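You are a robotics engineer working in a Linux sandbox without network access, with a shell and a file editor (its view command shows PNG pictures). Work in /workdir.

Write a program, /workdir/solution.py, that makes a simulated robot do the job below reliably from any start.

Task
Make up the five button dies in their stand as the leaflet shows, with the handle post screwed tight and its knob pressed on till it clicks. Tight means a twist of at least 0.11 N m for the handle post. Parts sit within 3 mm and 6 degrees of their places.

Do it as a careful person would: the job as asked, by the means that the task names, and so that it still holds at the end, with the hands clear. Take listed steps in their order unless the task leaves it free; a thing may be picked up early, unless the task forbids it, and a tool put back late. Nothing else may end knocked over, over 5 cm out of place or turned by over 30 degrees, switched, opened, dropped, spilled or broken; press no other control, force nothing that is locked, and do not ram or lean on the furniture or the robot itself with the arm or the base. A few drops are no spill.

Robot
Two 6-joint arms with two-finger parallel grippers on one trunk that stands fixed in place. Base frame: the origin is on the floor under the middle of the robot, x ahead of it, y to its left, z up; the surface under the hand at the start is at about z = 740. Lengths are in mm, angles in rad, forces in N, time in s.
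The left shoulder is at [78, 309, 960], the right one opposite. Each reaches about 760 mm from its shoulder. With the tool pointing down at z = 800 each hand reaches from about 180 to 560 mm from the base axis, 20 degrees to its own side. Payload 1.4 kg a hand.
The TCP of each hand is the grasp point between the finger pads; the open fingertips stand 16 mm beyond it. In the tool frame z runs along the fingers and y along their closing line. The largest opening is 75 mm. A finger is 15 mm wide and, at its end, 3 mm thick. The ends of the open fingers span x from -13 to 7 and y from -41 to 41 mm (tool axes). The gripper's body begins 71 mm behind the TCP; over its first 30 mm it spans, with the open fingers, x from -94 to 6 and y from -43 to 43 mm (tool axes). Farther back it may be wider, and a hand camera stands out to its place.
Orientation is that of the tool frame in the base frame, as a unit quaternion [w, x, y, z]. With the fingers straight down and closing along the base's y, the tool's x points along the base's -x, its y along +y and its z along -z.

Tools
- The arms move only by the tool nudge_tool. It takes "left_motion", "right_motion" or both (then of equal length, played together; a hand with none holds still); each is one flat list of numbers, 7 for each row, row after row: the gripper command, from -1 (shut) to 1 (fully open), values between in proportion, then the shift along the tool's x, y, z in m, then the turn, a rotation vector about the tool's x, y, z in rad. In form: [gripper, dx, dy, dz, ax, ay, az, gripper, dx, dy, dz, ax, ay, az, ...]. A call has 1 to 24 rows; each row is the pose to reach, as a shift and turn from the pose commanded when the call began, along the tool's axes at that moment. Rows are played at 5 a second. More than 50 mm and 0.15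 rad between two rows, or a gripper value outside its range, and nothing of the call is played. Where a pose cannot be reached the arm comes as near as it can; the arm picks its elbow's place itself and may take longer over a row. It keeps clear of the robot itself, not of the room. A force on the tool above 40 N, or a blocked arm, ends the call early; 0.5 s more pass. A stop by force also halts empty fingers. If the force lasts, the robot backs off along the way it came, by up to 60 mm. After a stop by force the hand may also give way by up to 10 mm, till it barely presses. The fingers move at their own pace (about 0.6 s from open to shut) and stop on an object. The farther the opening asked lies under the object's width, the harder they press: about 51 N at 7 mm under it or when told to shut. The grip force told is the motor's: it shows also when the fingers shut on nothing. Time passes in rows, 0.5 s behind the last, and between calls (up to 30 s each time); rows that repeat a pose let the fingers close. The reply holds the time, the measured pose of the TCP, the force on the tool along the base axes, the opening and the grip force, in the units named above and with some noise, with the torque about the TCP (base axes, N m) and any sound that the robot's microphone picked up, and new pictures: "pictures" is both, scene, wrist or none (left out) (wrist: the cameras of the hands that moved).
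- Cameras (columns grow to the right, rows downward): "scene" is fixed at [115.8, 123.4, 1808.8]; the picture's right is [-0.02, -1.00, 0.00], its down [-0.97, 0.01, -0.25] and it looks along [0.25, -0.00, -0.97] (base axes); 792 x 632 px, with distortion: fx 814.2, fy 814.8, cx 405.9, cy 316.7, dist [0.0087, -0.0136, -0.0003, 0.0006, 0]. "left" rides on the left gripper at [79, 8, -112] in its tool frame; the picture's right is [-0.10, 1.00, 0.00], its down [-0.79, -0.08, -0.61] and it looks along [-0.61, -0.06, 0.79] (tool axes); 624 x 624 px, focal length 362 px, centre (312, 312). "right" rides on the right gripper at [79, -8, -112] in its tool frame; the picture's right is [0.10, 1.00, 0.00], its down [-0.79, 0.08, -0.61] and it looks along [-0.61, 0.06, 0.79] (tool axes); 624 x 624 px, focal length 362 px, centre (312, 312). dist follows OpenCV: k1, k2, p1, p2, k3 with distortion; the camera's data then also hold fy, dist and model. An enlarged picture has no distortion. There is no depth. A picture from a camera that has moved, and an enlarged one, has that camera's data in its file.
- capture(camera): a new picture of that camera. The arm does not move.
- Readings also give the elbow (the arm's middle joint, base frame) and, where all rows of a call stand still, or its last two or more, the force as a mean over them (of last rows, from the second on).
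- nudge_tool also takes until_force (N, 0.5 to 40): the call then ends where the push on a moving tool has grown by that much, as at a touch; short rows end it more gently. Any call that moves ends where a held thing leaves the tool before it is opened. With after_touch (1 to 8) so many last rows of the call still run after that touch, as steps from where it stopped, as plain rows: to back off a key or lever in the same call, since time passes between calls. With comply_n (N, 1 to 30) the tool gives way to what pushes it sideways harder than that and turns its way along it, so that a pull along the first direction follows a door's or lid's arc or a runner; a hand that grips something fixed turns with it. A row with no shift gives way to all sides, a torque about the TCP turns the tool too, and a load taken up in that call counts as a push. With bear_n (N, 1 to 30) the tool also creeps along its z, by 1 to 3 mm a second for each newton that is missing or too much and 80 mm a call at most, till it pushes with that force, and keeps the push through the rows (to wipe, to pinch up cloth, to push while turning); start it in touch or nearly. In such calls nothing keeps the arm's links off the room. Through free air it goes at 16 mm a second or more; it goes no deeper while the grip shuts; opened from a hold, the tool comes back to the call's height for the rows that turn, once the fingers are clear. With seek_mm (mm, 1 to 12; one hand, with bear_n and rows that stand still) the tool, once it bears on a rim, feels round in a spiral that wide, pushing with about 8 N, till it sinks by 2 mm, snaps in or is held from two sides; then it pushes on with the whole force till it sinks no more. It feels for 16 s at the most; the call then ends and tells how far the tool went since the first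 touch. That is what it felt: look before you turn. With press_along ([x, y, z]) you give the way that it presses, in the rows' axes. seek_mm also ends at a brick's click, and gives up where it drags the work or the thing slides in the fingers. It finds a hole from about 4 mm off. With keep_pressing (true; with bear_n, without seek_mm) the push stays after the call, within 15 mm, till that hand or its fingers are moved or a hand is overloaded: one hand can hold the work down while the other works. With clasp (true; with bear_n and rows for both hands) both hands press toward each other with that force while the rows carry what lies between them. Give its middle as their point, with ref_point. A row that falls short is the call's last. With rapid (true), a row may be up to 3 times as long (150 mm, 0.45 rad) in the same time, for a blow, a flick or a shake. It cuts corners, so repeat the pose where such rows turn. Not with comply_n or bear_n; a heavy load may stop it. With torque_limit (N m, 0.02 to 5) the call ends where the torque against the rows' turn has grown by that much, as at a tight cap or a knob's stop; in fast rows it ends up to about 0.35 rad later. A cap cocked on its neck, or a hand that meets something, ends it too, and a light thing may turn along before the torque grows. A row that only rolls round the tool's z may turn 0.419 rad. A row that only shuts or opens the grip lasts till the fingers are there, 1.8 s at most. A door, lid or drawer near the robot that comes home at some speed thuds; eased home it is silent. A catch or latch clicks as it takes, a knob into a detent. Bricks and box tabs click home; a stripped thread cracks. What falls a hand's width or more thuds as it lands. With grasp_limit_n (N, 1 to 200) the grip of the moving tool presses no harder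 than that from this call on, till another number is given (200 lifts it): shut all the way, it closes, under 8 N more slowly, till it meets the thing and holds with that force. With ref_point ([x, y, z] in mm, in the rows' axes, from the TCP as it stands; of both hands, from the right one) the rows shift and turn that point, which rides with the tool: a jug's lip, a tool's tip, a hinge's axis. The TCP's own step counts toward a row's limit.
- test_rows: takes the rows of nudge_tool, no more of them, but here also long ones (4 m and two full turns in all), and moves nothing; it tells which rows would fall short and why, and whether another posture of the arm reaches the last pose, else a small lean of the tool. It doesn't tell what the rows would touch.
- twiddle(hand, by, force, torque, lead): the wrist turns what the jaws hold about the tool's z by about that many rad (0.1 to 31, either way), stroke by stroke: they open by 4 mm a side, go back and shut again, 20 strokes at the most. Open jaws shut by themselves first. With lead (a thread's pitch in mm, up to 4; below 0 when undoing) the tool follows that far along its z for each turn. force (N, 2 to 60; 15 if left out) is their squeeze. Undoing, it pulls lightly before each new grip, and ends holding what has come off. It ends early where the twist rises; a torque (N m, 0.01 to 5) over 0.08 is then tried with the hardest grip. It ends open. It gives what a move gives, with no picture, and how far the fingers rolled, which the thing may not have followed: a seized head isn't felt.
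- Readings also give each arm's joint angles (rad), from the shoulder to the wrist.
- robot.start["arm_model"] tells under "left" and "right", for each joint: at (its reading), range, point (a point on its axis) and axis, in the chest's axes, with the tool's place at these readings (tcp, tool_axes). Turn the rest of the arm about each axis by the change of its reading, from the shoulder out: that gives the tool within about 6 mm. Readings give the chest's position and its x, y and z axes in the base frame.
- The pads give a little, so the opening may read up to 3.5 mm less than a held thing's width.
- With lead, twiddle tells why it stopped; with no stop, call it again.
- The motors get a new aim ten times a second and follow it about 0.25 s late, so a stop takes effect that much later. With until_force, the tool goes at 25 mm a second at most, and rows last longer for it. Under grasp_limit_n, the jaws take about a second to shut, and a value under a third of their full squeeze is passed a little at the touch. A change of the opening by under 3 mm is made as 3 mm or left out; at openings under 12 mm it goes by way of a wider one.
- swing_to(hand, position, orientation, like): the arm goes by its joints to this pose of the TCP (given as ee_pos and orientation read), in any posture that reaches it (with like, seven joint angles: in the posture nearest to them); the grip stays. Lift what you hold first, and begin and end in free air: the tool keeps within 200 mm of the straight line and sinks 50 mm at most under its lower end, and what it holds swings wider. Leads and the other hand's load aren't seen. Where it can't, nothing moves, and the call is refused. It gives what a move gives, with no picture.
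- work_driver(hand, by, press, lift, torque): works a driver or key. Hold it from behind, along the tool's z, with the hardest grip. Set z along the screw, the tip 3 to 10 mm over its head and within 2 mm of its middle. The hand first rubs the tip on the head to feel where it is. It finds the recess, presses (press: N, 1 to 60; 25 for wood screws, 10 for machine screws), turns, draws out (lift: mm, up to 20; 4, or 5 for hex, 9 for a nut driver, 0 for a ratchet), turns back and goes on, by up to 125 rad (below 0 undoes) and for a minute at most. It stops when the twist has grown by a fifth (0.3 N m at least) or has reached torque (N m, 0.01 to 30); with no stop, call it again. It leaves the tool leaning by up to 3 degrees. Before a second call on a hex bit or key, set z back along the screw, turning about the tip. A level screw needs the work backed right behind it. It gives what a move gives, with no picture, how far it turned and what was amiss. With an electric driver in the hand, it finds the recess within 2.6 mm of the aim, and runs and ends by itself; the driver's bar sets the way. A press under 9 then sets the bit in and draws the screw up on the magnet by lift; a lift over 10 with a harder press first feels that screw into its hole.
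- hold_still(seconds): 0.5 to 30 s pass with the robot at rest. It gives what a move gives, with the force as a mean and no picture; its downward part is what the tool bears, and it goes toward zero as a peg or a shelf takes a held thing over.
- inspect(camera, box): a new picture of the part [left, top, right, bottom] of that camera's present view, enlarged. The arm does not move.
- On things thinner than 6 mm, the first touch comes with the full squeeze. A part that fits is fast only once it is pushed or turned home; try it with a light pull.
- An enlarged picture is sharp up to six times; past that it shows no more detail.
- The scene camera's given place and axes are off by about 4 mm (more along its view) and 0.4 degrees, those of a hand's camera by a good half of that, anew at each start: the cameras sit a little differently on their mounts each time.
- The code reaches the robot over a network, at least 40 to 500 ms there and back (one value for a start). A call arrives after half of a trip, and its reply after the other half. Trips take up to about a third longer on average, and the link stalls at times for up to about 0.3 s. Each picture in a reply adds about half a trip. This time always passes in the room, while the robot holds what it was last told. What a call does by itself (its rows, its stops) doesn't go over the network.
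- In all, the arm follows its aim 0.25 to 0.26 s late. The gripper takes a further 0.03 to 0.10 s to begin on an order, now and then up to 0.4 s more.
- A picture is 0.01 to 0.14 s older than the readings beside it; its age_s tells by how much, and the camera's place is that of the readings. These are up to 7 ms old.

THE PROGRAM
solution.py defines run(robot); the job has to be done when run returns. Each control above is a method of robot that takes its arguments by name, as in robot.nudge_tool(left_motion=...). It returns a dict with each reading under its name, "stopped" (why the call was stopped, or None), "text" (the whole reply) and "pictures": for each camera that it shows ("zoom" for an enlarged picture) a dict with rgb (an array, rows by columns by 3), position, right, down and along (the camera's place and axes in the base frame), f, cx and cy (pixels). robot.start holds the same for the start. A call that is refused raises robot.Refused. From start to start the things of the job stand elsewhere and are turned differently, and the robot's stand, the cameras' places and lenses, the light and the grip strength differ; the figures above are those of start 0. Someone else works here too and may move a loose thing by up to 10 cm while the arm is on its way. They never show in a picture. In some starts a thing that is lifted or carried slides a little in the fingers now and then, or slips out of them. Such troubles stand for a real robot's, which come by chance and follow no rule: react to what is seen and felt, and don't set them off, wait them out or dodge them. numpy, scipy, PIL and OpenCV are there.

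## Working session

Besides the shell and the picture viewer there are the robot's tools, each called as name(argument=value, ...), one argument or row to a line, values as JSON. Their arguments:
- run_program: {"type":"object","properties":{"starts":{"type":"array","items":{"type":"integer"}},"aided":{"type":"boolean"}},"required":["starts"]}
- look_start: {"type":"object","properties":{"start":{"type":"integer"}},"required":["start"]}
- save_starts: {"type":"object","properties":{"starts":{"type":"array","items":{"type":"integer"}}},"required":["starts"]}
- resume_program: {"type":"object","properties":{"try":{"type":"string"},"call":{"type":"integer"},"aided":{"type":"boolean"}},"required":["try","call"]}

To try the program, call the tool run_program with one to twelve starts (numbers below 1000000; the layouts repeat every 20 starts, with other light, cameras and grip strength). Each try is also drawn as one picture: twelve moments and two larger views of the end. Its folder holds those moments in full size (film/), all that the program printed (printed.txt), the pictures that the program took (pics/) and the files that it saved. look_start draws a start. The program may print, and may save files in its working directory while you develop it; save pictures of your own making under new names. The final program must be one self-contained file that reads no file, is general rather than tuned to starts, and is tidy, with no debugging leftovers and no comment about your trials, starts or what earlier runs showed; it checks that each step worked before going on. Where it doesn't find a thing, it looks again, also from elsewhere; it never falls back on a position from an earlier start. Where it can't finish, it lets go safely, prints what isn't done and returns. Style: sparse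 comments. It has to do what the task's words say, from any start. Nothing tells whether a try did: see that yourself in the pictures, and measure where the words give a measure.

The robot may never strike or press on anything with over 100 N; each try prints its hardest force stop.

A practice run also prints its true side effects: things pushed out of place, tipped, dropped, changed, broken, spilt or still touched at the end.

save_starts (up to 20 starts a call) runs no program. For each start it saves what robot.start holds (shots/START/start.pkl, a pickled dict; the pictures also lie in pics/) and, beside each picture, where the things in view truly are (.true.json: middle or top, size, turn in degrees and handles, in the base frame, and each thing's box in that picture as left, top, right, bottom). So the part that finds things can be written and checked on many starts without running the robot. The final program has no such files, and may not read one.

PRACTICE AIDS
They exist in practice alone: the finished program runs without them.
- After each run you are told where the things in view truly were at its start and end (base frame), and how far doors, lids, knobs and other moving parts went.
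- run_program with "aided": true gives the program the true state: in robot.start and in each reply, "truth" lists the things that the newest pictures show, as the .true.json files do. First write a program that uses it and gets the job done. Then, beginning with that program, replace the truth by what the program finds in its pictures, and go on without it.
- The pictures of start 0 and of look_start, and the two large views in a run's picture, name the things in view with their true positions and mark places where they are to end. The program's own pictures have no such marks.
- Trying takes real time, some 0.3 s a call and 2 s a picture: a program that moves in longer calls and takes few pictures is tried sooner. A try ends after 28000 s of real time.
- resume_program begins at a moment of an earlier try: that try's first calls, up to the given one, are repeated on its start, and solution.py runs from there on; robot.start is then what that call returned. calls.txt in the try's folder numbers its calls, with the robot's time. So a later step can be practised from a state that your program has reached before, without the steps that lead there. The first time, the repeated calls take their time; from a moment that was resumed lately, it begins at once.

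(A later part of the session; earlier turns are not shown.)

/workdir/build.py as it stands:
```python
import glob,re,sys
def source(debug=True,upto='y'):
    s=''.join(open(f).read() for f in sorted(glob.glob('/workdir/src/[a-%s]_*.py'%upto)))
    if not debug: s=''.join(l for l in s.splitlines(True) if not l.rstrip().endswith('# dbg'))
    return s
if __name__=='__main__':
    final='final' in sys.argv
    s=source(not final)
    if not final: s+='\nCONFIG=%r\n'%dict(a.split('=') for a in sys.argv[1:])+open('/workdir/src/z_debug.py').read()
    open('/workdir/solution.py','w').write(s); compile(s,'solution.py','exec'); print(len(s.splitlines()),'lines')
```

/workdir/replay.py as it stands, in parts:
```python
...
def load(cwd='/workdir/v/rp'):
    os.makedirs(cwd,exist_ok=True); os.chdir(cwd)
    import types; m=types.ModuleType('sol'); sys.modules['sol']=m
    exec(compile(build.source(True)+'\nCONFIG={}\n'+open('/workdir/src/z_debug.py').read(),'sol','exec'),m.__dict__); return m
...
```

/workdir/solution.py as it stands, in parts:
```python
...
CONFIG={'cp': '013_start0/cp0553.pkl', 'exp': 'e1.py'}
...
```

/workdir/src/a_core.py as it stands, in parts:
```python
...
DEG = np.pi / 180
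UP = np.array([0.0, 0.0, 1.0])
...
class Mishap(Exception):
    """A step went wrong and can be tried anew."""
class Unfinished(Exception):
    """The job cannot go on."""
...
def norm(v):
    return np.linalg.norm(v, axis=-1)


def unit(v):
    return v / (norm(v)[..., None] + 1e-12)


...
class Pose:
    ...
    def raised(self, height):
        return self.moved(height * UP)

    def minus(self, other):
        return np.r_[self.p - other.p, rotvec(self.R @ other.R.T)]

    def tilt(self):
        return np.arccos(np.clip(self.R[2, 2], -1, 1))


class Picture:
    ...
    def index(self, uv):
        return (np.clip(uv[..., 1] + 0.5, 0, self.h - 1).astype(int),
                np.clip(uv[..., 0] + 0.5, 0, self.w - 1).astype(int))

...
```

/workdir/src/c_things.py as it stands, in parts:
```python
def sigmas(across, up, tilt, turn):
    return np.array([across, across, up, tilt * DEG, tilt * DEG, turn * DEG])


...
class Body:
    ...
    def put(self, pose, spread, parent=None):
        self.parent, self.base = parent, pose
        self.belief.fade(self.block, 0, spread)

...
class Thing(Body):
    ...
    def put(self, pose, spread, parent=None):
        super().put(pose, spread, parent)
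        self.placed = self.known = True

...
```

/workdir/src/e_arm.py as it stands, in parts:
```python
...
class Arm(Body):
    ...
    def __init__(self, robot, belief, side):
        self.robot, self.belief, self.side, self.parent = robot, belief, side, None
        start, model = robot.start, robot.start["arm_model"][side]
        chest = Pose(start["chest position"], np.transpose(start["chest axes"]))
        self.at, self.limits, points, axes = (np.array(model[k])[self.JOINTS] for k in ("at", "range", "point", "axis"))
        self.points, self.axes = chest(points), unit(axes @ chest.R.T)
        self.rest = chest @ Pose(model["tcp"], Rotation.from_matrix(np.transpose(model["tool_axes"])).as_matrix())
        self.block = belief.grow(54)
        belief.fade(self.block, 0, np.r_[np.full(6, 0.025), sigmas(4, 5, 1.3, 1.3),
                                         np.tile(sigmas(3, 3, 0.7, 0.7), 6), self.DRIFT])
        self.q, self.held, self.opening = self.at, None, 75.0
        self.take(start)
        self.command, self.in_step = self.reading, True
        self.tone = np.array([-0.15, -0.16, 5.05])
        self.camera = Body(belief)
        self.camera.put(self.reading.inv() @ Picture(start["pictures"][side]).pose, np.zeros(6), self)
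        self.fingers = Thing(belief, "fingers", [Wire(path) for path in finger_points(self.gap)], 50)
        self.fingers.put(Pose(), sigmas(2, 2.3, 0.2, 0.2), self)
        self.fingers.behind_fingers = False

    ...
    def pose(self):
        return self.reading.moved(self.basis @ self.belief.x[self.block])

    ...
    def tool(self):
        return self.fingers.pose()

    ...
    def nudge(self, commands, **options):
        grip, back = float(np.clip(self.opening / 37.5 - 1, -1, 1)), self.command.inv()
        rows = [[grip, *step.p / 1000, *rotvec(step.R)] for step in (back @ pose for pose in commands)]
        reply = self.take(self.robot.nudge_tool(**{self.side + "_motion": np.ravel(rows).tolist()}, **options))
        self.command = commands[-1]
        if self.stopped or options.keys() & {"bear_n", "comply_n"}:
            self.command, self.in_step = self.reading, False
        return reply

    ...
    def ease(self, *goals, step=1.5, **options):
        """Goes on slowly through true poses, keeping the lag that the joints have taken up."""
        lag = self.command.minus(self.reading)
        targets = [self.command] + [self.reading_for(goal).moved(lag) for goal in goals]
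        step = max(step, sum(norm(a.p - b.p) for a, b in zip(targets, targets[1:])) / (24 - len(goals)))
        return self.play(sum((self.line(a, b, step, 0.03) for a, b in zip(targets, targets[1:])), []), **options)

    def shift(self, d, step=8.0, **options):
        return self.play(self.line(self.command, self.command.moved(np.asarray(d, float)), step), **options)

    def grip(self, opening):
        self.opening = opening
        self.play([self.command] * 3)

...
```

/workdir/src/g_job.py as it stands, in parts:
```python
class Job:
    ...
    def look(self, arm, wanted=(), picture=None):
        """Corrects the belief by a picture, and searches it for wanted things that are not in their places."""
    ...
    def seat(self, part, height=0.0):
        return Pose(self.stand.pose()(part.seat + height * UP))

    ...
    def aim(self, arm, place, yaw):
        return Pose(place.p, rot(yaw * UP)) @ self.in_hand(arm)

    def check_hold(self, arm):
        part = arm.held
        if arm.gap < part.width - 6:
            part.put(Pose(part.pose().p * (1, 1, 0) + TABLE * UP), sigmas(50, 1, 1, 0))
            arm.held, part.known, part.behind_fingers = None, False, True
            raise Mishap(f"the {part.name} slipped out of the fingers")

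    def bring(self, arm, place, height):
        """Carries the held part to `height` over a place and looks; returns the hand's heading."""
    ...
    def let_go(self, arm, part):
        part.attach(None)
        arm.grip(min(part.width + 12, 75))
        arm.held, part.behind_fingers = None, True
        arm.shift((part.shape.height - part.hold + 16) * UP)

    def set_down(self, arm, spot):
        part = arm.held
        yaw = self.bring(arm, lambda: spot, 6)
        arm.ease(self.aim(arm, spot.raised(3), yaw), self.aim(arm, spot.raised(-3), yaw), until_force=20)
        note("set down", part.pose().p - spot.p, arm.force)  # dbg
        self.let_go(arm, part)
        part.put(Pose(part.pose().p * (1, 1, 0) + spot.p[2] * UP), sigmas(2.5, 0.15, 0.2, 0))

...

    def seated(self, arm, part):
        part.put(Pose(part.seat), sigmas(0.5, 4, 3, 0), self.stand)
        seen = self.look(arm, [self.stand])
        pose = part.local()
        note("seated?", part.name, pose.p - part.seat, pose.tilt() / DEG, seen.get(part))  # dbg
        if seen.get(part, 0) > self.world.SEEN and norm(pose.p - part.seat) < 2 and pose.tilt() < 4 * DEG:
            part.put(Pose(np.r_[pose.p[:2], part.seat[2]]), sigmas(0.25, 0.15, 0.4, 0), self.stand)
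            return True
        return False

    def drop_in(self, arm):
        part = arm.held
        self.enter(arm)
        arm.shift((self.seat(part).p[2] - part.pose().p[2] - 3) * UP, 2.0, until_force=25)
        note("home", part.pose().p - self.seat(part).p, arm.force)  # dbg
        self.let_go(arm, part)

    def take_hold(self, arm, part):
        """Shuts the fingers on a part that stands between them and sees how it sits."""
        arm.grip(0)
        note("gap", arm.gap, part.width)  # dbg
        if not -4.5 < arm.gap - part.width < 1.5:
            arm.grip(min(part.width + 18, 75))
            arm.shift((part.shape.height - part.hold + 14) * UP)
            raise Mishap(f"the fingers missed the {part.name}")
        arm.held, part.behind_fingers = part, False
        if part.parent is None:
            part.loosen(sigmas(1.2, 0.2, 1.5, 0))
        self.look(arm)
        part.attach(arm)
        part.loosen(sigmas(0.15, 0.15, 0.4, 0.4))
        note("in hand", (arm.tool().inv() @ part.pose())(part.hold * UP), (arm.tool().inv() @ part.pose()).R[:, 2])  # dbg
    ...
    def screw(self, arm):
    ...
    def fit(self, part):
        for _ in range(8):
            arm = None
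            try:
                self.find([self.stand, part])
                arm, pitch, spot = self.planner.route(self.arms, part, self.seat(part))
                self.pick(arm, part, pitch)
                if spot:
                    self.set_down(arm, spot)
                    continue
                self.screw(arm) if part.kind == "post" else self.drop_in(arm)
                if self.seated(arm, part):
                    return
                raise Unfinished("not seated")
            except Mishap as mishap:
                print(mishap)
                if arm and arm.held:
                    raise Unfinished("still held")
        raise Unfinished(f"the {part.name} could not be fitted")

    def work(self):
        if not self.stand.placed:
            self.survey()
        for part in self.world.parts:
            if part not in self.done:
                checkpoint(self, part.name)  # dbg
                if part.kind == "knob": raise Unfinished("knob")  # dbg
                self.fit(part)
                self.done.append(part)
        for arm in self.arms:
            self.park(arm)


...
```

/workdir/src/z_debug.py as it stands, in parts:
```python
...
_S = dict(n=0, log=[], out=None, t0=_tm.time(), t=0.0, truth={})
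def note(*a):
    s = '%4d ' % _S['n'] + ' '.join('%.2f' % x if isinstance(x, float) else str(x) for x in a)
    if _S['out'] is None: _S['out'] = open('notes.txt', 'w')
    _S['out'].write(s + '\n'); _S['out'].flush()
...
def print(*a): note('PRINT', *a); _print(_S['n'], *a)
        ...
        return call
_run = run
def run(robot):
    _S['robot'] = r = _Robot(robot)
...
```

```bash
cd /workdir && cat e1.py lg.py replay.py mont.py; ls runs; ls runs/013_start0 | head -30; cat runs/013_start0/notes.txt | head -150
```

```text
def experiment(job):
    part=job.world.parts[-1]; R=job.robot
    while 1:
        arm,pitch,spot=job.planner.route(job.arms,part,job.seat(part))
        job.pick(arm,part,pitch)
        if not spot: break
        job.set_down(arm,spot)
    def rep(tag): note(tag,part.pose().p-job.seat(part).p,'tilt',part.pose().tilt()/DEG,'F',arm.force,'T',arm.torque,'gap',arm.gap,'lag',arm.command.minus(arm.reading)[:3])
    checkpoint(job,'held')
    job.enter(arm); rep('in')
    checkpoint(job,'in')
    for i in range(9):
        arm.shift(-4*UP,2); rep('down')
        if i%3==2: job.look(arm); rep('seen')
    checkpoint(job,'pressed')
import pickle,sys,numpy as np
np.set_printoptions(suppress=True,linewidth=250,precision=2)
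run=sys.argv[1]; a,b=(int(sys.argv[2]),int(sys.argv[3])) if len(sys.argv)>2 else (0,9999)
import glob
run=glob.glob('/workdir/runs/%03d_*'%int(run))[0]
for l in pickle.load(open(run+'/log.pkl','rb')):
    if l[0]=='call' and a<=l[1]<=b:
        _,n,k,args,r=l
        side='left' if ('left_motion' in args or args.get('hand')=='left') else 'right'
        if k=='hold_still': side=sys.argv[4] if len(sys.argv)>4 else 'left'
        rows=np.reshape(args.get(side+'_motion',np.zeros(7)),(-1,7))
        o={x:y for x,y in args.items() if 'motion' not in x}
        if side+'_ee_pos' in r:
            print(n,k[:5],side[0],'t%.1f'%r['time_s'],len(rows),'g%.2f'%rows[-1,0],rows[-1,1:4]*1000,rows[-1,4:],o,'->',np.array(r[side+'_ee_pos']),'F',np.array(r[side+'_wrist_force']),'T',np.array(r[side+'_torque']),r[side+'_finger_gap'],r[side+'_gripper_force'],r['stopped'] or '')
        else: print(n,k,o)
"""replay(run, n): job state just before the look of call n, by replaying logged replies from the nearest checkpoint"""
import os; os.environ['OPENBLAS_NUM_THREADS']='1'
import glob,pickle,sys,numpy as np,build
from PIL import Image
def load(cwd='/workdir/v/rp'):
    os.makedirs(cwd,exist_ok=True); os.chdir(cwd)
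    import types; m=types.ModuleType('sol'); sys.modules['sol']=m
    exec(compile(build.source(True)+'\nCONFIG={}\n'+open('/workdir/src/z_debug.py').read(),'sol','exec'),m.__dict__); return m
class Stop(BaseException): pass
class Fake:
    class Refused(Exception): pass
    def __init__(s,run,n,stop):
        s.dir=run; s.n=n; s.stop=stop
        s.calls={l[1]:l for l in pickle.load(open(run+'/log.pkl','rb')) if l[0]=='call'}
        s.start=None
        files=sorted(glob.glob(run+'/pics/*.png'),key=lambda f:int(os.path.basename(f).split('_')[0]))
        ns=[n for n in sorted(s.calls) if s.calls[n][4]['pictures']]
        s.files=dict(zip(ns[::-1],files[::-1]))
        if os.path.exists(run+'/start.pkl'): s.start=pickle.load(open(run+'/start.pkl','rb'))
    def __getattr__(s,k):
        def f(**a):
            s.n+=1
            if s.n>s.stop or s.n not in s.calls: raise Stop
            l=s.calls[s.n]; r=dict(l[4]); r['pictures']={}
            if bool(a.get('pictures'))!=bool(l[3].get('pictures')) or k!=l[2]: print('DIVERGED at',s.n,k,l[2])
            for c,d in l[4]['pictures'].items():
                r['pictures'][c]=dict(d,rgb=np.array(Image.open(s.files[s.n]).convert('RGB')))
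            return r
        return f
def replay(m,run,n,hook=None):
    run=glob.glob('/workdir/runs/%03d_*'%run)[0]
    cps=[int(f[-8:-4]) for f in glob.glob(run+'/cp*.pkl')]; k=max([c for c in cps if c<n],default=0)
    r=m._Robot(Fake(run,k,n)); m._S['robot']=r; m._S['n']=k
    job=m._U(open(run+'/cp%04d.pkl'%k,'rb')).load() if k else m.Job(r)
    pic=m.Arm.picture; out={}
    def picture(arm,data=None):
        p=pic(arm,data)
        if m._S['n']==n and hook is None: out.update(arm=arm,picture=p); raise Stop
        return p
    m.Arm.picture=picture
    try: job.work()
    except Stop: pass
    m.Arm.picture=pic
    return job,out.get('arm'),out.get('picture')
import cv2,sys,numpy as np,os
def mont(ims,out,cols=4,w=480,labels=None):
    T=[]
    for i,im in enumerate(ims):
        lab=labels[i] if labels else ''
        if isinstance(im,str): lab=lab or os.path.basename(im); im=cv2.imread(im)
        s=w/max(im.shape[:2]); im=cv2.resize(im,None,fx=s,fy=s,interpolation=cv2.INTER_AREA if s<1 else cv2.INTER_CUBIC)
        c=np.zeros((w,w,3),np.uint8); c[:im.shape[0],:im.shape[1]]=im[:w,:w]
        cv2.putText(c,str(lab),(4,16),0,.55,(0,0,0),3);cv2.putText(c,str(lab),(4,16),0,.55,(0,255,255),1); T.append(c)
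    while len(T)%cols: T.append(np.zeros((w,w,3),np.uint8))
    cv2.imwrite(out,np.vstack([np.hstack(T[i:i+cols]) for i in range(0,len(T),cols)]))
if __name__=='__main__': mont(sys.argv[4:],sys.argv[1],int(sys.argv[2]),int(sys.argv[3]))
002_start1
003_start0
004_start0
005_start0
006_start0
006_start1
006_start11
007_start0
007_start11
008_start0
009_start0
010_start0
011_start0
012_start0
013_start0
014_start0
015_start0
016_start0
017_start0
calls.txt
cp0121.pkl
cp0139.pkl
cp0185.pkl
cp0202.pkl
cp0229.pkl
cp0251.pkl
cp0279.pkl
cp0307.pkl
cp0327.pkl
cp0352.pkl
cp0392.pkl
cp0413.pkl
cp0459.pkl
cp0482.pkl
cp0510.pkl
cp0553.pkl
film
film.png
log.pkl
notes.txt
o0059_left.jpg
o0064_left.jpg
o0067_left.jpg
o0072_left.jpg
o0075_left.jpg
o0080_left.jpg
o0083_left.jpg
o0088_left.jpg
o0091_left.jpg
  59 look left stand:85 tray:82/0.1 post:81 [-0.4 -1.4  2.2] [-0.1 -0.1  0.1]
  59 stroke 0 1.32 -2.28 False [0.15 0.27 4.44] 0.45 [-0.01  0.09  0.05]
  63 gap 24.60 26.00
  64 look left stand:80 post:71 [-0.7 -5.2  2.8] [ 0.1  0.2 -0. ]
  64 in hand [-5.87 -0.03 14.37] [-0.    0.01 -1.  ]
  67 look left stand:84 tray:84/0.1 post:81 [ 0.  -0.5  0.8] [0.  0.1 0.1]
  67 stroke 1 1.32 -2.28 False [-0.19  0.3   3.06] 0.62 [-0.22 -0.02  0.03]
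  71 gap 24.60 26.00
  72 look left stand:81 post:75 [-0.2 -1.   0.4] [-0.1  0.1 -0.1]
  72 in hand [-1.   -0.02 10.73] [-0.  0. -1.]
  75 look left stand:84 tray:60/0.1 post:81 [-0.6 -0.4  0.7] [ 0.1 -0.1  0. ]
  75 stroke 2 1.32 -2.28 False [0.14 0.24 2.95] 0.40 [0.03 0.16 0.04]
  79 gap 24.60 26.00
  80 look left stand:81 post:72 [-0.2  0.   0.3] [0.  0.1 0. ]
  80 in hand [ 0.81  0.02 11.96] [-0.  0. -1.]
  83 look left stand:84 tray:68/0.1 post:82 [-0.3  0.1  0.1] [-0.  0.  0.]
  83 stroke 3 1.33 -2.27 False [0.17 0.27 2.49] 0.35 [-0.18  0.12  0.06]
  87 gap 24.80 26.00
  88 look left stand:82 post:73 [0.1 0.  0.2] [-0.  -0.   0.1]
  88 in hand [-0.33  0.02 12.8 ] [-0.  0. -1.]
  91 look left stand:84 tray:71/0.1 post:81 [-0.   0.   0.5] [0.1 0.  0. ]
  91 stroke 4 1.32 -2.28 False [0.11 0.26 1.55] 0.42 [-0.07  0.13  0.05]
  95 gap 24.80 26.00
  96 look left stand:81 post:70 [0.2 0.3 0.4] [ 0.   0.1 -0. ]
  96 in hand [-0.52 -0.01 12.74] [ 0.  0. -1.]
  99 look left stand:84 tray:84/0.1 post:81 [-0.1 -0.2  0.3] [ 0.1 -0.   0.1]
  99 stroke 5 1.32 -2.28 False [0.18 0.3  1.13] 0.26 [-0.12  0.02  0.01]
 103 gap 24.60 26.00
 104 look left stand:82 post:74 [-0.2 -0.6 -0.1] [ 0.   0.1 -0.1]
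 104 in hand [-0.14 -0.04 12.52] [-0.  0. -1.]
 107 look left stand:84 tray:74/0.1 post:82 [0.3 0.1 0.2] [ 0.  -0.   0.1]
 107 stroke 6 1.32 -2.28 False [0.1  0.26 0.19] 0.37 [-0.11  0.1   0.02]
 111 gap 24.40 26.00
 112 look left stand:82 post:74 [0.3 0.2 0.4] [ 0.1  0.1 -0.1]
 112 in hand [ 0.05 -0.02 12.53] [-0.  0. -1.]
 113    text nudge_tool stopped in row 16 (left hand): the torque grew by the amount asked; the commanded pose is now the measured one
 114 look left stand:81 tray:83/0.1 post:77 a3:58 [-0.1  1.5 -0.6] [ 0. -0. -0.]
 114 stroke 7 1.32 -2.28 True [0.04 0.12 0.05] 0.20 [-0.06  0.07 -0.02]
 116 twist [0.07 0.06 0.15] -2.37
 118 twist [0.18 0.05 0.37] -4.55
 121 look left stand:81 tray:86/0.1 post:82 a1:57/0.5 a3:62 s4:86/0.4 p1:87 [ 0.1 -0.7 -0.5] [ 0.  -0.1 -0. ]
 121 seated? post [0.1  0.47 0.95] 0.14 0.82
 121 True
 121 ===== black anvil sim 339 real 219 cpu 8
 121 route black anvil left 1.60 10.00 None [1.61  inf]
 124 went left 27 lag [-1.44 -1.13 -3.55] off [1.48 0.87 1.59]
 125 look left tray:27/0.4 a0:75 a2:51/0.3 s3:87/0.4 p0:76 p2:78/0.2 p3:70 [-0.6 -0.9 -1.2] [-0.1  0.1  0. ]
 126 at grasp off [-0.76  0.08  1.09] lag [ 0.89  0.06 -3.61]
 127 gap 37.00 38.00
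 128 look left tray:48/0.3 a0:71 a2:38/0.2 s3:81/0.5 p0:74 p2:80/0.2 p3:73 [-0.1 -0.2 -0.5] [ 0.1 -0.  -0. ]
 128 in hand [-0.48 -0.1  16.02] [-0.17  0.01 -0.99]
 131 went left 27 lag [ 1.77 -0.07 -0.79] off [-1.66  0.42 -1.01]
 132 look left stand:78/0.4 tray:32/0.2 post:81 a0:75 p0:66/0.3 [-0.2  1.  -0.3] [-0.   0.1 -0.2]
 132 in hand [-0.45 -0.05 15.92] [-0.16  0.   -0.99]
 133 above [-0.07 -0.03  1.56]
 134 look left stand:78/0.4 tray:46/0.2 post:79 a0:80 p0:44/0.1 [-0.4 -0.  -0. ] [0.  0.1 0.1]
 134 above seen [ 0.06 -0.16  1.28] 0.21
 135 pushed [ 0.4  -0.23 -5.77] [0.6 0.3 0.9]
 136 home [ 0.33 -0.82 -1.02] [1.8 1.  0.2]
 139 look left stand:77/0.4 tray:48/0.2 post:78 a0:81 p0:56/0.2 [ 0.3 -0.3  0. ] [-0. -0.  0.]
 139 seated? black anvil [-0.4  -0.09 -0.62] 0.37 0.81
 139 ===== blue anvil sim 382 real 264 cpu 11
 139 route blue anvil right 4.10 10.00 [275.  -5. 740.] [ inf 6.53 4.08 4.12 4.17 4.34 4.76]
 141 went right 23 lag [-1.02 -0.43 -1.6 ] off [ 0.98  0.5  -0.76]
 142 look right tray:46/0.3 a1:66 a3:64 s0:75/0.4 s2:78 p1:80 p4:74 knob:85/0.4 [-0.4 -2.  -0.2] [ 0.3 -0.1 -0. ]
 143 at grasp off [-1.86 -0.13 -0.2 ] lag [ 0.7  -0.68 -1.25]
 144 gap 32.00 33.00
 145 look right tray:30/0.1 a1:66 a3:61/0.2 s0:73/0.3 s2:83/0.4 p1:78 p4:76/0.6 knob:78/0.5 [ 0.2 -0.3 -0.1] [ 0.1  0.1 -0. ]
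 145 in hand [-1.7   0.21 15.4 ] [-0.17  0.   -0.99]
 148 went left 29 lag [ 0.36 -0.39 -2.42] off [0.06 0.01 0.3 ]
 151 went right 27 lag [ 1.77  0.91 -0.03] off [-1.83 -0.64 -2.17]
 152 look right stand:60/0.0 tray:53/0.2 a1:66 s4:77/0.4 [ 3.1  3.5 -4.2] [-0.4 -0.3 -0.6]
 152 in hand [-1.8   0.13 15.16] [-0.15  0.   -0.99]
 153 set down [-0.31 -0.26  0.8 ] [-1.1 -0.9  2.4]
 155 route blue anvil left 1.30 10.00 None [1.29 6.45]
 158 went right 37 lag [ 0.14 -1.46 -1.12] off [-1.    0.67 -0.25]
 161 went left 38 lag [-1.61  1.01 -7.62] off [ 1.65 -1.21  5.2 ]
 162 look left stand:76/0.2 tray:68/0.3 a1:63 a3:47 s4:88/0.2 [-1.1  3.  -1.5] [-0.   0.1 -0. ]
 163 at grasp off [-1.12 -1.94 -0.91] lag [-0.56  2.28 -6.54]
 164 gap 31.70 33.00
 165 look left stand:71/0.1 tray:57/0.2 a1:64 [ 1.   0.6 -0.8] [ 0.1 -0.2  0.2]
 165 in hand [ 1.42 -0.03 14.06] [-0.17  0.   -0.99]
 167 went left 21 lag [ 1.59 -0.38 -2.09] off [-2.02 -1.51  0.59]
 168 look left stand:78/0.4 tray:80/0.3 post:74 a0:63 a1:70 s2:80 [-0.7 -0.2 -0. ] [ 0.1  0.3 -0.1]
 168 in hand [ 1.32  0.06 14.26] [-0.17  0.   -0.99]
 169 above [-1.62 -0.26  0.65]
 170 look left stand:82/0.4 tray:79/0.3 post:79 a0:62/0.6 a1:76 s2:80 [0.1 0.1 0.2] [ 0.1 -0.   0.1]
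 170 above seen [-1.58 -0.    0.92] 0.41
 172 went left 8 lag [ 0.28  0.43 -2.18] off [-0.22 -0.65 -0.31]
 173 look left stand:78/0.4 tray:79/0.3 post:78 a0:62 a1:72 s2:78 [-0.1 -0.  -0. ] [-0.1  0.  -0.1]
 174 above [-0.95 -0.19  1.82]
 175 look left stand:81/0.4 tray:79/0.3 post:78 a0:61 a1:78 s2:80 [0.1 0.4 0.1] [0.1 0.  0.1]
 175 above seen [-0.88  0.24  1.86] 0.47
 177 went left 8 lag [ 1.41 -0.78 -2.  ] off [-1.32  0.51 -0.49]
 178 look left stand:78/0.4 tray:81/0.3 post:77 a0:64 a1:71 s2:81 [ 0.1 -0.1 -0.2] [ 0.1  0.1 -0.1]
 179 above [ 0.44 -0.98  1.85]
 180 look left stand:82/0.4 tray:80/0.3 post:78 a0:61/0.5 a1:78 s2:80 [-0.3  0.   0. ] [-0.1  0.  -0. ]
 180 above seen [ 0.14 -1.01  1.84] 0.53
 181 pushed [ 0.07 -0.68 -4.49] [ 0.   0.4 -0.1]
 182 home [ 0.15 -0.45 -0.6 ] [-0.7  1.3  2.1]
 185 look left stand:81/0.4 tray:85/0.3 post:77 a0:63/0.5 a1:80 s2:82 [-0.1 -0.  -0.4] [ 0. -0.  0.]
 185 seated? blue anvil [-0.31  0.03 -0.59] 0.29 0.80
 185 ===== red anvil sim 508 real 398 cpu 20
 185 route red anvil left 1.40 10.00 None [1.38  inf]
 187 went left 23 lag [ 0.86 -0.04 -2.11] off [-0.54 -0.33  0.05]
 188 look left stand:20/0.0 tray:51/0.2 a2:73 a4:61/0.3 s1:78/0.5 s3:77 p0:78 p2:67 p3:62/0.4 [-2.1  0.6 -0. ] [-0.1 -0.2  0. ]
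 189 at grasp off [ 1.51 -0.12  0.87] lag [-0.16  1.04 -2.5 ]
 190 gap 26.70 28.00
 191 look left tray:50/0.1 a2:64 a4:58/0.3 s1:81/0.3 s3:80 p0:65/0.3 p2:79/0.5 p3:52/0.2 [ 0.1 -0.8 -0.5] [ 0.  -0.2  0.1]
 191 in hand [ 1.57 -0.08 15.72] [-0.18 -0.   -0.98]
 194 went left 36 lag [ 0.11  0.46 -3.44] off [ 0.86 -0.42  1.46]
 195 look left stand:82/0.4 tray:74/0.3 post:80 a0:76/0.3 a1:64/0.4 a2:67 a3:60/0.6 [ 0.7  1.5 -0.4] [ 0.2  0.2 -0. ]
 195 in hand [ 1.49 -0.05 15.74] [-0.17 -0.01 -0.99]
 196 above [0.52 0.61 1.93]
 197 look left stand:81/0.4 tray:72/0.2 post:81 a0:75/0.3 a1:49/0.3 a2:71 a3:58/0.4 [0.  0.3 0.1] [ 0. -0.  0.]
 197 above seen [0.08 0.4  2.  ] 0.55
 198 pushed [-0.46 -0.74 -6.3 ] [0.2 1.  0. ]
 199 home [-0.17 -1.13 -0.48] [ 1.6 -0.4  2.9]
 202 look left stand:82/0.4 tray:71/0.2 post:79 a0:73/0.4 a1:53/0.3 a2:74 a3:64/0.4 [-0.2  0.1 -0.4] [0.  0.1 0. ]
 202 seated? red anvil [ 0.13  0.01 -0.02] 0.43 0.74
 202 ===== green anvil sim 552 real 446 cpu 23
 202 route green anvil left 3.80 20.00 None [3.84 4.44]
 204 went left 16 lag [-0.94  1.3  -7.29] off [ 0.76 -2.47  5.35]
 205 look left tray:75/0.4 a3:65 s0:75 s2:82 s4:86 p1:82/0.5 p4:76 knob:62/0.4 [-1.5 -0.3 -1.8] [0.5 0.2 0.3]
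 206 at grasp off [ 0.37 -0.85  2.34] lag [-0.97  2.05 -9.36]
 207 gap 21.60 23.00
 208 look left tray:66/0.3 a3:54 s0:79/0.5 s2:81 s4:87 p1:80/0.5 knob:78/0.2 [-0.6  0.6 -0.1] [ 0.1  0.  -0.1]
 208 in hand [ 1.98 -0.1  16.63] [-0.37  0.   -0.93]
 211 went left 28 lag [-0.04  0.19 -3.25] off [ 1.16 -0.76  1.86]
 212 look left stand:80/0.5 tray:78/0.1 post:73 a0:80 a1:57/0.4 a2:67/0.2 a3:58 p1:79/0.6 [ 0.3  3.5 -0.9] [ 0.2  0.2 -0. ]
 212 in hand [ 1.51 -0.14 16.76] [-0.36  0.   -0.93]
 213 above [-1.87 -1.72  1.37]
 214 look left stand:78/0.5 tray:68/0.1 post:76 a0:75/0.5 a1:60/0.4 a3:64 p1:80/0.2 [-0.1  0.2  0. ] [0.1 0.  0. ]
 214 above seen [-2.25 -1.56  1.12] 0.82
 216 went left 8 lag [-0.67  0.46 -4.14] off [ 0.6  -1.06  1.75]
 217 look left stand:81/0.5 tray:79/0.1 post:72 a0:80 a1:59/0.4 a2:63/0.2 a3:61 p1:81/0.5 [-0.   0.4 -0.2] [-0.   0.   0.1]
 218 above [ 0.28 -0.3   2.29]
 219 look left stand:79/0.5 tray:74/0.1 post:77 a0:78/0.5 a1:63/0.4 a3:65 p1:88/0.2 [-0.1  0.3 -0.1] [ 0.1 -0.  -0. ]
 219 above seen [-0.87  0.4   1.52] 0.36
 221 went left 8 lag [ 0.91  0.98 -3.89] off [-0.95 -1.58  1.52]
 222 look left stand:79/0.5 tray:81/0.2 post:75 a0:77 a1:62/0.4 a2:52/0.2 a3:60 p1:83/0.5 [ 0.   0.5 -0.2] [-0.   0.  -0.1]
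 223 above [ 0.4  -1.11  1.18]
 224 look left stand:79/0.5 tray:80/0.1 post:78 a0:76/0.5 a1:54/0.4 a2:62/0.2 a3:66 p1:89/0.2 [0.1 0.5 0.3] [ 0. -0.  0.]
 224 above seen [ 0.55 -0.56  1.63] 0.28
 225 pushed [ 0.23 -0.28 -5.32] [ 0.   0.8 -0.1]
 226 home [ 0.5  -0.11 -1.12] [-0.8  0.   4.1]
 229 look left stand:80/0.5 post:78 a0:78/0.6 a1:58/0.4 a2:63/0.3 a3:77 p1:91/0.3 [-0.3  0.2 -0.3] [ 0.   0.1 -0. ]
 229 seated? green anvil [ 0.22  0.15 -0.62] 0.46 0.77
 229 ===== yellow anvil sim 617 real 521 cpu 29
 229 route yellow anvil left 2.20 0.00 None [2.18  inf]
```

View /workdir/start0/pics/000_scene.png

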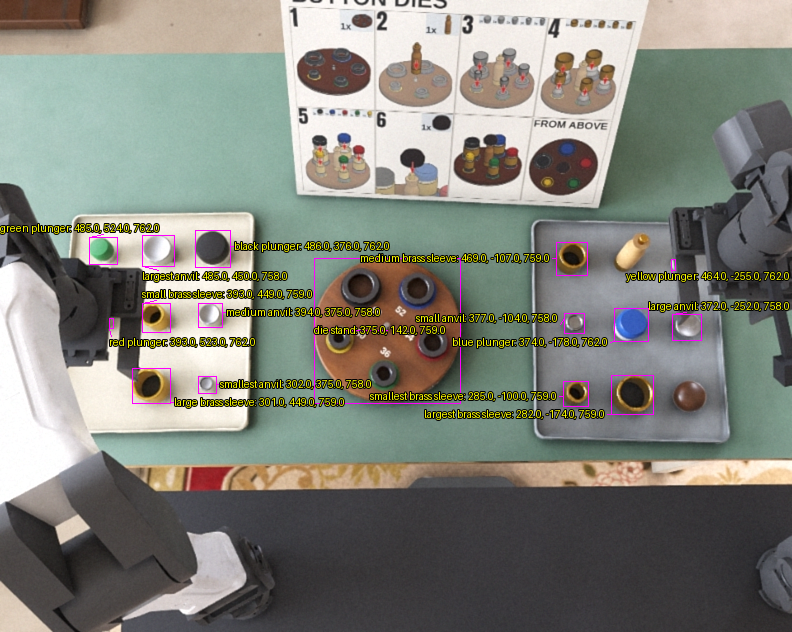

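```bash
cd /workdir && tail -32 runs/017_start0/notes.txt; python3 - <<'E'
import pickle
L=pickle.load(open('runs/017_start0/log.pkl','rb'))
for l in L:
    if l[0]=='call' and 'snap' in l[4]['text']: print(l[4].keys()); print(l[4]['text']); print(l[4].get('heard'))
E
python3 lg.py 13 121 139
```

```text
 581 went left 25 lag [-2.01 -0.26 -4.14] off [ 0.45 -0.45  2.41]
 582 look left stand:83/0.4 tray:89/0.2 post:80 s0:78/0.5 s2:73/0.6 s3:79/0.4 s4:76/0.5 p0:66 p2:70 p3:78 p4:76 knob:59 [-1.1  0.1  0.1] [ 0.   0.1 -0.2]
 582 in hand [ 0.7   0.1  14.26] [-0.14 -0.01 -0.99]
 583 above [-1.23 -0.29  2.41]
 584 look left stand:84/0.4 tray:91/0.1 post:79 s0:80/0.5 s2:78/0.5 s3:77/0.4 s4:74/0.5 p0:73 p2:70 p3:82 p4:79 knob:65 [ 0.2 -0.   0.1] [-0.1  0.1  0. ]
 584 above seen [-1.3  -0.18  2.87] 0.24
 586 went left 8 lag [-1.29 -0.43 -2.92] off [1.37 0.3  0.41]
 587 look left stand:82/0.4 tray:89/0.2 post:81 s0:74/0.5 s2:75/0.5 s3:81/0.4 s4:74/0.4 p0:69 p2:70 p3:82 p4:81 knob:64 [-0.  -0.1  0. ] [ 0.  -0.1 -0.1]
 588 above [ 0.87 -0.97  3.68]
 589 look left stand:83/0.4 tray:91/0.1 post:80 s0:76/0.5 s2:80/0.5 s3:79/0.4 s4:73/0.4 p0:71 p2:69 p3:82 p4:81 knob:66 [-0.1 -0.1 -0.1] [0.  0.1 0. ]
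 589 above seen [ 0.65 -0.54  3.59] 0.11
 590 pushed [-0.57 -0.33 -6.83] [ 5.8 -1.6  0.5]
 590 in [-0.57 -0.34  5.17] tilt 0.19 F [ 5.8 -1.6  0.5] T [ 0.03  0.14 -0.02] gap 38.40 lag [-1.   -0.2  -4.71]
 590 ===== in sim 1601 real 118 cpu 9
 591 down [-0.27 -0.37  2.58] tilt 0.05 F [ 1.6 -1.3  3.3] T [ 0.   -0.01 -0.03] gap 38.40 lag [-1.2  -0.2  -6.11]
 592 down [-0.27 -0.47  2.28] tilt 0.05 F [2.  0.9 4.4] T [-0.05 -0.05  0.  ] gap 38.40 lag [-1.2  -0.1  -9.81]
 593 down [-0.26 -0.37  1.88] tilt 0.05 F [ 2.5 -0.2  7.1] T [-0.05 -0.06 -0.01] gap 38.40 lag [ -1.2   -0.2  -13.41]
 594 look left stand:83/0.4 post:85/0.5 s0:78/0.5 s2:78/0.6 s3:81/0.4 s4:79/0.5 p0:74 p1:85/0.2 p2:71 p3:81 p4:80 knob:71 [0.3 0.5 0.4] [ 0.  -0.1  0. ]
 594 seen [-0.12  0.2   2.38] tilt 0.16 F [ 1.8 -0.7  7. ] T [-0.03 -0.01 -0.04] gap 38.40 lag [ -1.2   -0.2  -13.41]
 595    text nudge_tool heard: snap
 595 down [-0.4   0.43  1.27] tilt 0.27 F [ 1.7 -1.1  9.4] T [ 0.12 -0.15 -0.02] gap 38.40 lag [ -0.9   -0.4  -16.31]
 596 down [-0.38  0.28  1.  ] tilt 0.39 F [ 1.5 -0.4 11.7] T [ 0.09 -0.04  0.01] gap 38.40 lag [ -0.8   -0.3  -20.01]
 597 down [-0.39  0.28  0.8 ] tilt 0.39 F [ 0.5  0.  12. ] T [0.04 0.   0.02] gap 38.40 lag [ -0.8   -0.3  -23.81]
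 598 look left stand:84/0.4 post:85/0.5 s0:81/0.5 s2:79/0.6 s3:83/0.4 s4:80/0.5 p0:73 p1:80/0.2 p2:71 p3:82 p4:80 knob:67 [0.1 0.3 0.5] [-0.  -0.1  0. ]
 598 seen [-0.39  0.58  1.49] tilt 0.35 F [ 0.3  0.8 11.9] T [ 0.06 -0.01  0.01] gap 38.40 lag [ -0.8   -0.2  -23.91]
 599 down [0.09 0.9  1.2 ] tilt 0.50 F [-1.   1.3 14.1] T [ 0.01 -0.02 -0.01] gap 38.40 lag [ -1.2   -0.6  -27.61]
 600 down [0.4  1.7  0.71] tilt 0.50 F [ 1.7 -0.8 18.6] T [-0.01  0.1   0.05] gap 38.40 lag [ -1.5   -1.4  -31.11]
 601 down [-0.21  0.49  0.9 ] tilt 0.50 F [ 0.2  0.5 20.3] T [-0.03  0.   -0.02] gap 38.40 lag [ -0.9   -0.2  -35.31]
 602 look left stand:84/0.4 post:88/0.5 s0:77/0.5 s2:79/0.6 s3:81/0.4 s4:79/0.5 p0:75 p1:83/0.2 p2:72 p3:82 p4:82 knob:67 [-0.1  0.   0.5] [ 0.  -0.1 -0. ]
 602 seen [-0.35  0.57  1.49] tilt 0.49 F [-0.2  1.2 17.6] T [-0.02  0.02  0.01] gap 38.40 lag [ -0.9   -0.2  -35.31]
 602 ===== pressed sim 1618 real 200 cpu 11
 602 END sim 1618 real 200 cpu 11 rss 185
dict_keys(['stopped', 'text', 'time_s', 'left_ee_pos', 'left_orientation', 'left_wrist_force', 'left_torque', 'left_finger_gap', 'left_gripper_force', 'left_joint angles', 'left_elbow', 'right_ee_pos', 'right_orientation', 'right_wrist_force', 'right_torque', 'right_finger_gap', 'right_gripper_force', 'right_joint angles', 'right_elbow', "left joints allow a turn about the tool's z of", 'chest position', 'chest axes', 'heard', 'pictures'])
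time_s: 1608.3
left_ee_pos: [373.1, 143.1, 872.6]
left_orientation: [0.051, 0.248, 0.967, -0.026]
left_wrist_force: [1.7, -1.1, 9.4]
left_torque: [0.12, -0.15, -0.02]
left_finger_gap: 38.4
left_gripper_force: 51.0
left_joint angles: [0.456, 0.428, 0.0, 1.723, 0.88, 1.539, -0.045]
left_elbow: [176.1, 243.0, 1199.9]
right_ee_pos: [290.8, -489.2, 934.7]
right_orientation: [0.019, 0.339, 0.94, -0.02]
right_wrist_force: [0.5, -1.5, 0.1]
right_torque: [0.01, 0.03, -0.02]
right_finger_gap: 51.5
right_gripper_force: 0.1
right_joint angles: [-0.675, 0.234, 0.0, 1.735, 1.122, 1.597, 0.016]
right_elbow: [123.9, -351.0, 1217.0]
left joints allow a turn about the tool's z of: [2.094, -2.094]
chest position: [-0.0, -0.0, 959.9]
chest axes: [[1.0, 0.0, 0.0002], [0.0, 1.0, 0.0], [-0.0002, 0.0, 1.0]]
heard: snap
snap
121 nudge l t339.2 1 g0.01 [0. 0. 0.] [0. 0. 0.] {'pictures': 'wrist'} -> [374.1 143.  882.4] F [ 1.1  0.8 -0.8] T [-0.05 -0.06  0.  ] 38.4 0.0 
122 nudge l t345.9 24 g0.49 [ 65.81 307.43  57.75] [-0.05 -0.16 -0.56] {} -> [483.1 435.9 825. ] F [-5.8 -2.8  1.3] T [0.02 0.06 0.06] 56.4 0.1 
123 nudge l t347.3 3 g0.49 [ 3.36 16.99 11.96] [-0.01 -0.01 -0.03] {} -> [482.7 451.9 814.1] F [ 0.6 -0.7  0.2] T [0.01 0.05 0.04] 56.4 0.2 
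124 nudge l t350.2 10 g0.49 [ 0.96 -3.17 14.05] [ 0. -0. -0.] {'until_force': 25} -> [484.8 450.9 799.7] F [ 0.5 -0.4  1.1] T [ 0.    0.   -0.02] 56.4 0.0 
125 nudge l t351.3 1 g0.49 [0. 0. 0.] [0. 0. 0.] {'pictures': 'wrist'} -> [484.8 450.8 799.8] F [-0.4  0.2  1.9] T [-0.01  0.02 -0.02] 56.4 0.2 
126 nudge l t355.2 12 g0.49 [ 4.5  -2.21 26.13] [ 0.01  0.01 -0.  ] {'until_force': 20} -> [483.6 448.6 774.3] F [-0.1 -0.8  0.7] T [ 0.05  0.04 -0.01] 56.4 0.0 
127 nudge l t356.9 3 g-1.00 [0. 0. 0.] [0. 0. 0.] {} -> [483.5 448.1 773.6] F [-3.  -0.9  1.6] T [ 0.03 -0.05  0.  ] 37.0 51.1 
128 nudge l t357.9 1 g-1.00 [0. 0. 0.] [0. 0. 0.] {'pictures': 'wrist'} -> [483.5 448.1 773.6] F [-2.8 -1.   0. ] T [ 0.05 -0.07 -0.04] 37.0 51.0 
129 nudge l t364.2 24 g-1.00 [  44.87 -252.65  -69.65] [-0.01  0.01  0.  ] {} -> [430.  195.8 830.3] F [ 4.   0.6 -2.2] T [-0.01  0.08 -0.1 ] 37.0 50.8 
130 nudge l t365.7 3 g-1.00 [  7.9  -12.11   1.34] [-0. -0. -0.] {} -> [422.8 183.5 829.3] F [ 1.3 -0.7 -2.5] T [-0.03  0.06 -0.04] 37.0 51.3 
131 nudge l t368.5 10 g-1.00 [ 3.12 -3.32 13.69] [ 0. -0.  0.] {'until_force': 25} -> [422.8 180.3 819.1] F [ 0.4 -0.9 -1. ] T [-0.04  0.05 -0.02] 37.0 50.8 
132 nudge l t369.6 1 g-1.00 [0. 0. 0.] [-0. -0.  0.] {'pictures': 'wrist'} -> [422.7 180.2 819.1] F [ 0.3  0.7 -0.1] T [-0.02  0.08  0.  ] 37.0 50.7 
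133 nudge l t372.4 7 g-1.00 [-1.15 -4.14  8.98] [-0.   -0.01 -0.  ] {} -> [425.2 176.2 809.9] F [ 5.3 -1.4 -1.2] T [-0.05  0.15  0.03] 37.0 50.6 
134 nudge l t373.5 1 g-1.00 [0. 0. 0.] [-0. -0.  0.] {'pictures': 'wrist'} -> [425.7 176.  809.6] F [ 0.2  0.1 -1.2] T [-0.01  0.04 -0.02] 37.0 50.8 
135 nudge l t376.0 6 g-1.00 [ 1.26 -0.04  8.19] [-0. -0.  0.] {'until_force': 25} -> [425.9 176.  802.5] F [0.6 0.3 0.9] T [0.01 0.14 0.01] 37.0 51.0 
136 nudge l t377.9 5 g-1.00 [ 1.4  -0.04  9.12] [-0. -0.  0.] {'until_force': 25} -> [425.7 175.5 795.2] F [1.8 1.  0.2] T [-0.06 -0.04  0.01] 37.0 51.0 
137 nudge l t379.5 3 g0.33 [0. 0. 0.] [-0. -0.  0.] {} -> [425.8 175.4 795.2] F [-0.5  0.1  0.2] T [ 0.02  0.06 -0.01] 49.9 0.2 
138 nudge l t381.2 4 g0.33 [ -4.26   0.12 -27.67] [-0. -0.  0.] {} -> [424.5 175.9 817.1] F [-4.2  2.2 -1.3] T [-0.06 -0.12 -0.05] 49.9 0.1 
139 nudge l t382.2 1 g0.33 [0. 0. 0.] [-0. -0.  0.] {'pictures': 'wrist'} -> [425.2 176.1 818.1] F [ 0.5  0.8 -1.8] T [-0.01 -0.01 -0.03] 49.9 0.0 
```

```bash
cd /workdir && python3 - <<'E'
import re
p='src/g_job.py'; s=open(p).read()
a=s.index('    def set_down(self'); b=s.index('    def seated(self')
s=s[:a]+'''    def lower(self, arm, depth):
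        """Lowers the held part by about `depth` and on until it rests, then takes the push off again."""
        arm.shift(-(depth + 1) * UP, 2.0, until_force=25)
        for _ in range(4):
            before = arm.reading.p[2]
            arm.shift(-3 * UP, 1.5, until_force=25)
            note("lower", before - arm.reading.p[2], arm.force, arm.command.minus(arm.reading)[:3])  # dbg
            if before - arm.reading.p[2] < 1:
                break
        arm.shift(2.5 * UP)

    def set_down(self, arm, spot):
        part = arm.held
        yaw = self.bring(arm, lambda: spot, 6)
        arm.ease(self.aim(arm, spot.raised(5), yaw), until_force=20)
        self.lower(arm, part.pose().p[2] - spot.p[2])
        note("set down", part.pose().p - spot.p, arm.force)  # dbg
        self.check_hold(arm)
        self.let_go(arm, part)
        part.put(Pose(part.pose().p * (1, 1, 0) + spot.p[2] * UP), sigmas(2.5, 0.15, 0.2, 0))

    def enter(self, arm):
        """Brings the held part's foot into what guides it."""
        part = arm.held

        def off():
            return part.pose().p - self.seat(part, part.depth).p

        for attempt in range(6):
            yaw = self.bring(arm, lambda: self.seat(part), part.depth + 2)
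            arm.ease(self.aim(arm, self.seat(part, part.depth + 2), yaw))
            self.check_hold(arm)
            self.look(arm)
            note("above seen", off(), part.pose().tilt() / DEG)  # dbg
            if norm(off()[:2]) > 2.0 + 0.5 * attempt:
                continue
            arm.shift(-(off()[2] + 7) * UP, 1.5, until_force=25)
            for _ in range(3):
                note("pushed", off(), arm.force)  # dbg
                self.check_hold(arm)
                if off()[2] < -3:
                    return
                self.look(arm)
                note("blocked", off())  # dbg
                across = off() * (1, 1, 0)
                arm.shift(-across - 2 * unit(across) - 1.5 * UP, 0.8)
        raise Mishap(f"the {part.name} does not go in")

'''+s[b:]
s=s.replace('''        arm.shift((self.seat(part).p[2] - part.pose().p[2] - 3) * UP, 2.0, until_force=25)
        note("home", part.pose().p - self.seat(part).p, arm.force)  # dbg
        self.let_go(arm, part)
''','''        arm.shift((self.seat(part).p[2] - part.pose().p[2] - 3) * UP, 2.0, until_force=25)
        note("home", part.pose().p - self.seat(part).p, arm.force)  # dbg
        self.let_go(arm, part)

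    def press_on(self, arm):
        knob = arm.held
        arm.sounds.clear()
        self.enter(arm)
        start = arm.command
        while "snap" not in arm.sounds and arm.force[2] < 32 and start.p[2] - arm.command.p[2] < 80 and not arm.stopped:
            arm.shift(-5 * UP, 1.7)
            note("press", knob.pose().p - self.seat(knob).p, arm.force, arm.command.minus(arm.reading)[:3])  # dbg
        arm.shift((arm.reading.p[2] - arm.command.p[2] - 4) * UP)
        note("eased", knob.pose().p - self.seat(knob).p, arm.force, arm.command.minus(arm.reading)[:3])  # dbg
        self.let_go(arm, knob)
        if "snap" not in arm.sounds:
            raise Unfinished("the knob did not click")
''')
s=s.replace('''                self.screw(arm) if part.kind == "post" else self.drop_in(arm)
''','''                {"post": self.screw, "knob": self.press_on}.get(part.kind, self.drop_in)(arm)
''')
s=s.replace('''                if part.kind == "knob": raise Unfinished("knob")  # dbg
                self.fit(part)
''','''                if CONFIG.get("on"): go_on(self, part); continue  # dbg
                self.fit(part)
''')
s=s.replace('''            raise Mishap(f"the {part.name} slipped out of the fingers")
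''','''            note("SLIP", part.name, part.pose().p, arm.tool().p); self.robot.capture(camera="scene")  # dbg
            arm.grip(min(part.width + 18, 75))
            raise Mishap(f"the {part.name} slipped out of the fingers")
''')
open(p,'w').write(s)
p='src/e_arm.py'; s=open(p).read()
s=s.replace("self.q, self.held, self.opening = self.at, None, 75.0","self.q, self.held, self.opening, self.sounds = self.at, None, 75.0, []")
s=s.replace('''        self.command = commands[-1]
        if self.stopped''','''        self.command = commands[-1]
        self.sounds += str(reply.get("heard") or "").replace(",", " ").split()
        if self.stopped''')
open(p,'w').write(s)
p='src/z_debug.py'; s=open(p).read()
s=s.replace('_run = run\n','''def go_on(job, part):
    job.done.append(part)
    if any(t.colour == part.colour for t in _S.setdefault('bad', [])): return
    try: job.fit(part)
    except Unfinished as e:
        print('FAILED', part.name, e); _S['bad'].append(part); job.robot.capture(camera='scene')
        if any(a.held for a in job.arms) or len(_S['bad']) > 1: raise
_run = run
''')
open(p,'w').write(s)
E
grep -n 'part.kind == "post"' src/*.py
```

```text
src/f_plan.py:54:        return best + (np.abs(self.PITCHES) / 0.1 if part.kind == "post" else ((self.PITCHES - 0.12) / 0.3) ** 2)
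```

```bash
cd /workdir && cat runs/009_start0/notes.txt | cut -c1-200 | head -70
```

```text
   0 look scene stand:80 leaflet:76 tray:74 tray:70
   0 look fingers fingers:94 [-1.9 -2.1  2.3] [ 0.   0.  -0.1]
   0 look fingers fingers:89 [-1.5 -0.4 -1.6] [-0.  0.  0.]
   2 went right 10 lag [ 0.71 -0.24 -2.26] off [-0.71  0.23 -0.24]
   3 look right stand:57/0.4 tray:62 +s4:78 +p1:74 +s0:71 +s2:73 +p4:69 +a3:57 +a1:50 +knob:46 [-9.1 -6.   1.2] [-1.6  2.2 -0.2]
   5 went right 14 lag [ 0.84 -1.19 -2.57] off [-0.93  1.24 -0.01]
   6 look right stand:73/0.1 tray:35/0.5 a1:57/0.4 a3:46 s2:74 p1:62 p4:68 +post:73 [-0.5 -0.1 -1. ] [ 0.3 -0.2  0.3]
   8 went left 12 lag [ 0.67 -1.14 -1.92] off [-0.67  1.14 -0.57]
   9 look left tray:91 +s1:80 +p2:73 +a2:70 +s3:72 +p3:68 +a4:55 +a0:69 +p0:74 [-7.6  7.1  5.2] [ 0.5 -1.3 -0.6]
  11 went left 12 lag [ 1.6  -0.82 -2.16] off [-1.14  0.72 -0.4 ]
  12 look left tray:36/0.5 a0:64 a2:58 s3:75 p0:75 p2:70 p3:73 [ 0.6 -2.7 -0.9] [-0.2  0.2 -0.1]
  14 went left 24 lag [-1.1  -0.48 -3.98] off [1.29 0.85 1.63]
  15 look left stand:82 tray:74/0.2 tray:41/0.1 a3:49 s4:97/0.1 p1:84 [-3.7 -2.1 -2.3] [ 0.  -0.4 -0.1]
  15 ===== post sim 51 real 40 cpu 13
  15 route post right 4.00 0.00 [275.  40. 740.] [  inf 10.5   4.06  4.01  4.28  4.83  5.36]
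  17 went right 8 lag [ 0.54 -1.27 -3.03] off [-0.64  1.16  0.6 ]
  18 look right tray:48/0.4 post:71 a3:44 s2:75 p1:76/0.6 p4:67 [ 0.5  0.3 -0.1] [ 0.2  0.  -0.2]
  19 at grasp off [-0.73  0.04  0.94] lag [ 0.54 -1.71 -3.69]
  20 gap 24.40 26.00
  21 look right tray:65/0.3 post:74 a3:61 s2:78 p1:79/0.5 p4:74 [ 1.5 -0.5 -0.9] [0.1 0.  0.2]
  21 in hand [ 0.86  0.18 15.55] [-0. -0. -1.]
  24 went left 28 lag [ 0.35  0.15 -2.53] off [0.24 0.4  0.41]
  27 went right 30 lag [ 2.26 -1.86 -1.88] off [-2.63  1.8  -0.39]
  28 look right stand:76/0.1 tray:1/0.1 post:76 [-6.6 -9.2 -1.6] [-0.8 -0.5  1. ]
  28 in hand [ 0.84  0.13 15.6 ] [-0.  0. -1.]
  30 went right 7 lag [ 0.27 -0.51 -2.75] off [-0.17  0.68  0.4 ]
  31 look right stand:77/0.1 tray:1/0.1 post:76 [-0.3 -0.8  1.6] [0.2 0.4 0.2]
  31 in hand [ 0.83  0.13 15.63] [-0.  0. -1.]
  32 set down [-1.56  0.41  5.08] [-0.7 -1.3  3.9]
  34 route post left 1.00 0.00 None [ 1.03 11.82]
  37 went right 39 lag [-1.04 -0.25 -1.05] off [ 1.4   1.29 -1.36]
  40 went left 32 lag [-0.81 -1.17 -2.58] off [0.98 1.11 0.16]
  41 look left stand:80/0.5 tray:59/0.2 post:82 a3:57 [-3.6 -3.  -0.8] [ 0.2  0.  -0.2]
  42 at grasp off [-0.3  -3.4   0.75] lag [-0.04  1.61 -3.13]
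  43 gap 24.40 26.00
  44 look left stand:80/0.4 tray:74/0.1 post:81 [-0.4  0.  -1. ] [ 0.2  0.  -0.1]
  44 in hand [ 2.37  0.13 14.56] [-0.01 -0.02 -1.  ]
  46 went left 19 lag [-0.43 -1.58 -1.82] off [ 0.82  1.48 -0.46]
  47 look left stand:82 tray:70/0.1 post:77 a3:55 p1:90/0.3 [ 0.1 -0.1  0.1] [0.1 0.  0.1]
  47 in hand [ 2.36  0.11 14.56] [-0.01 -0.01 -1.  ]
  48 above [-1.37 -0.05  0.9 ]
  49 look left stand:82 tray:74/0.1 post:79 a3:60 p1:94/0.2 [ 0.1 -0.   0. ] [-0.1 -0.  -0.1]
  49 above seen [-1.21 -0.09  0.95] 0.31
  51 went left 8 lag [-0.01 -1.48 -1.56] off [ 0.12  1.42 -0.98]
  52 look left stand:82 tray:74/0.1 post:76 a3:54 p1:91/0.3 [-0.1 -0.1  0. ] [-0.  -0.1 -0. ]
  53 above [ 0.54 -0.68  1.6 ]
  54 look left stand:82 tray:76/0.1 post:79 a3:61 p1:89/0.2 [-0.   0.3 -0. ] [0.  0.  0.1]
  54 above seen [ 0.49 -0.26  1.69] 0.08
  55 pushed [ 0.45 -0.31 -6.74] [ 0.8  0.3 -0.3]
  56 look left stand:81 tray:75/0.1 post:79 a3:61 [-0.1 -0.2 -0.2] [ 0.  -0.1 -0. ]
  56 on stud [ 0.23 -0.36  7.29]
  56 ===== screw sim 168 real 149 cpu 20
  56 PRINT Not finished: screw
  56 END sim 168 real 149 cpu 20
```

```bash
cd /workdir && python3 build.py on=1
```

```text
1479 lines
```

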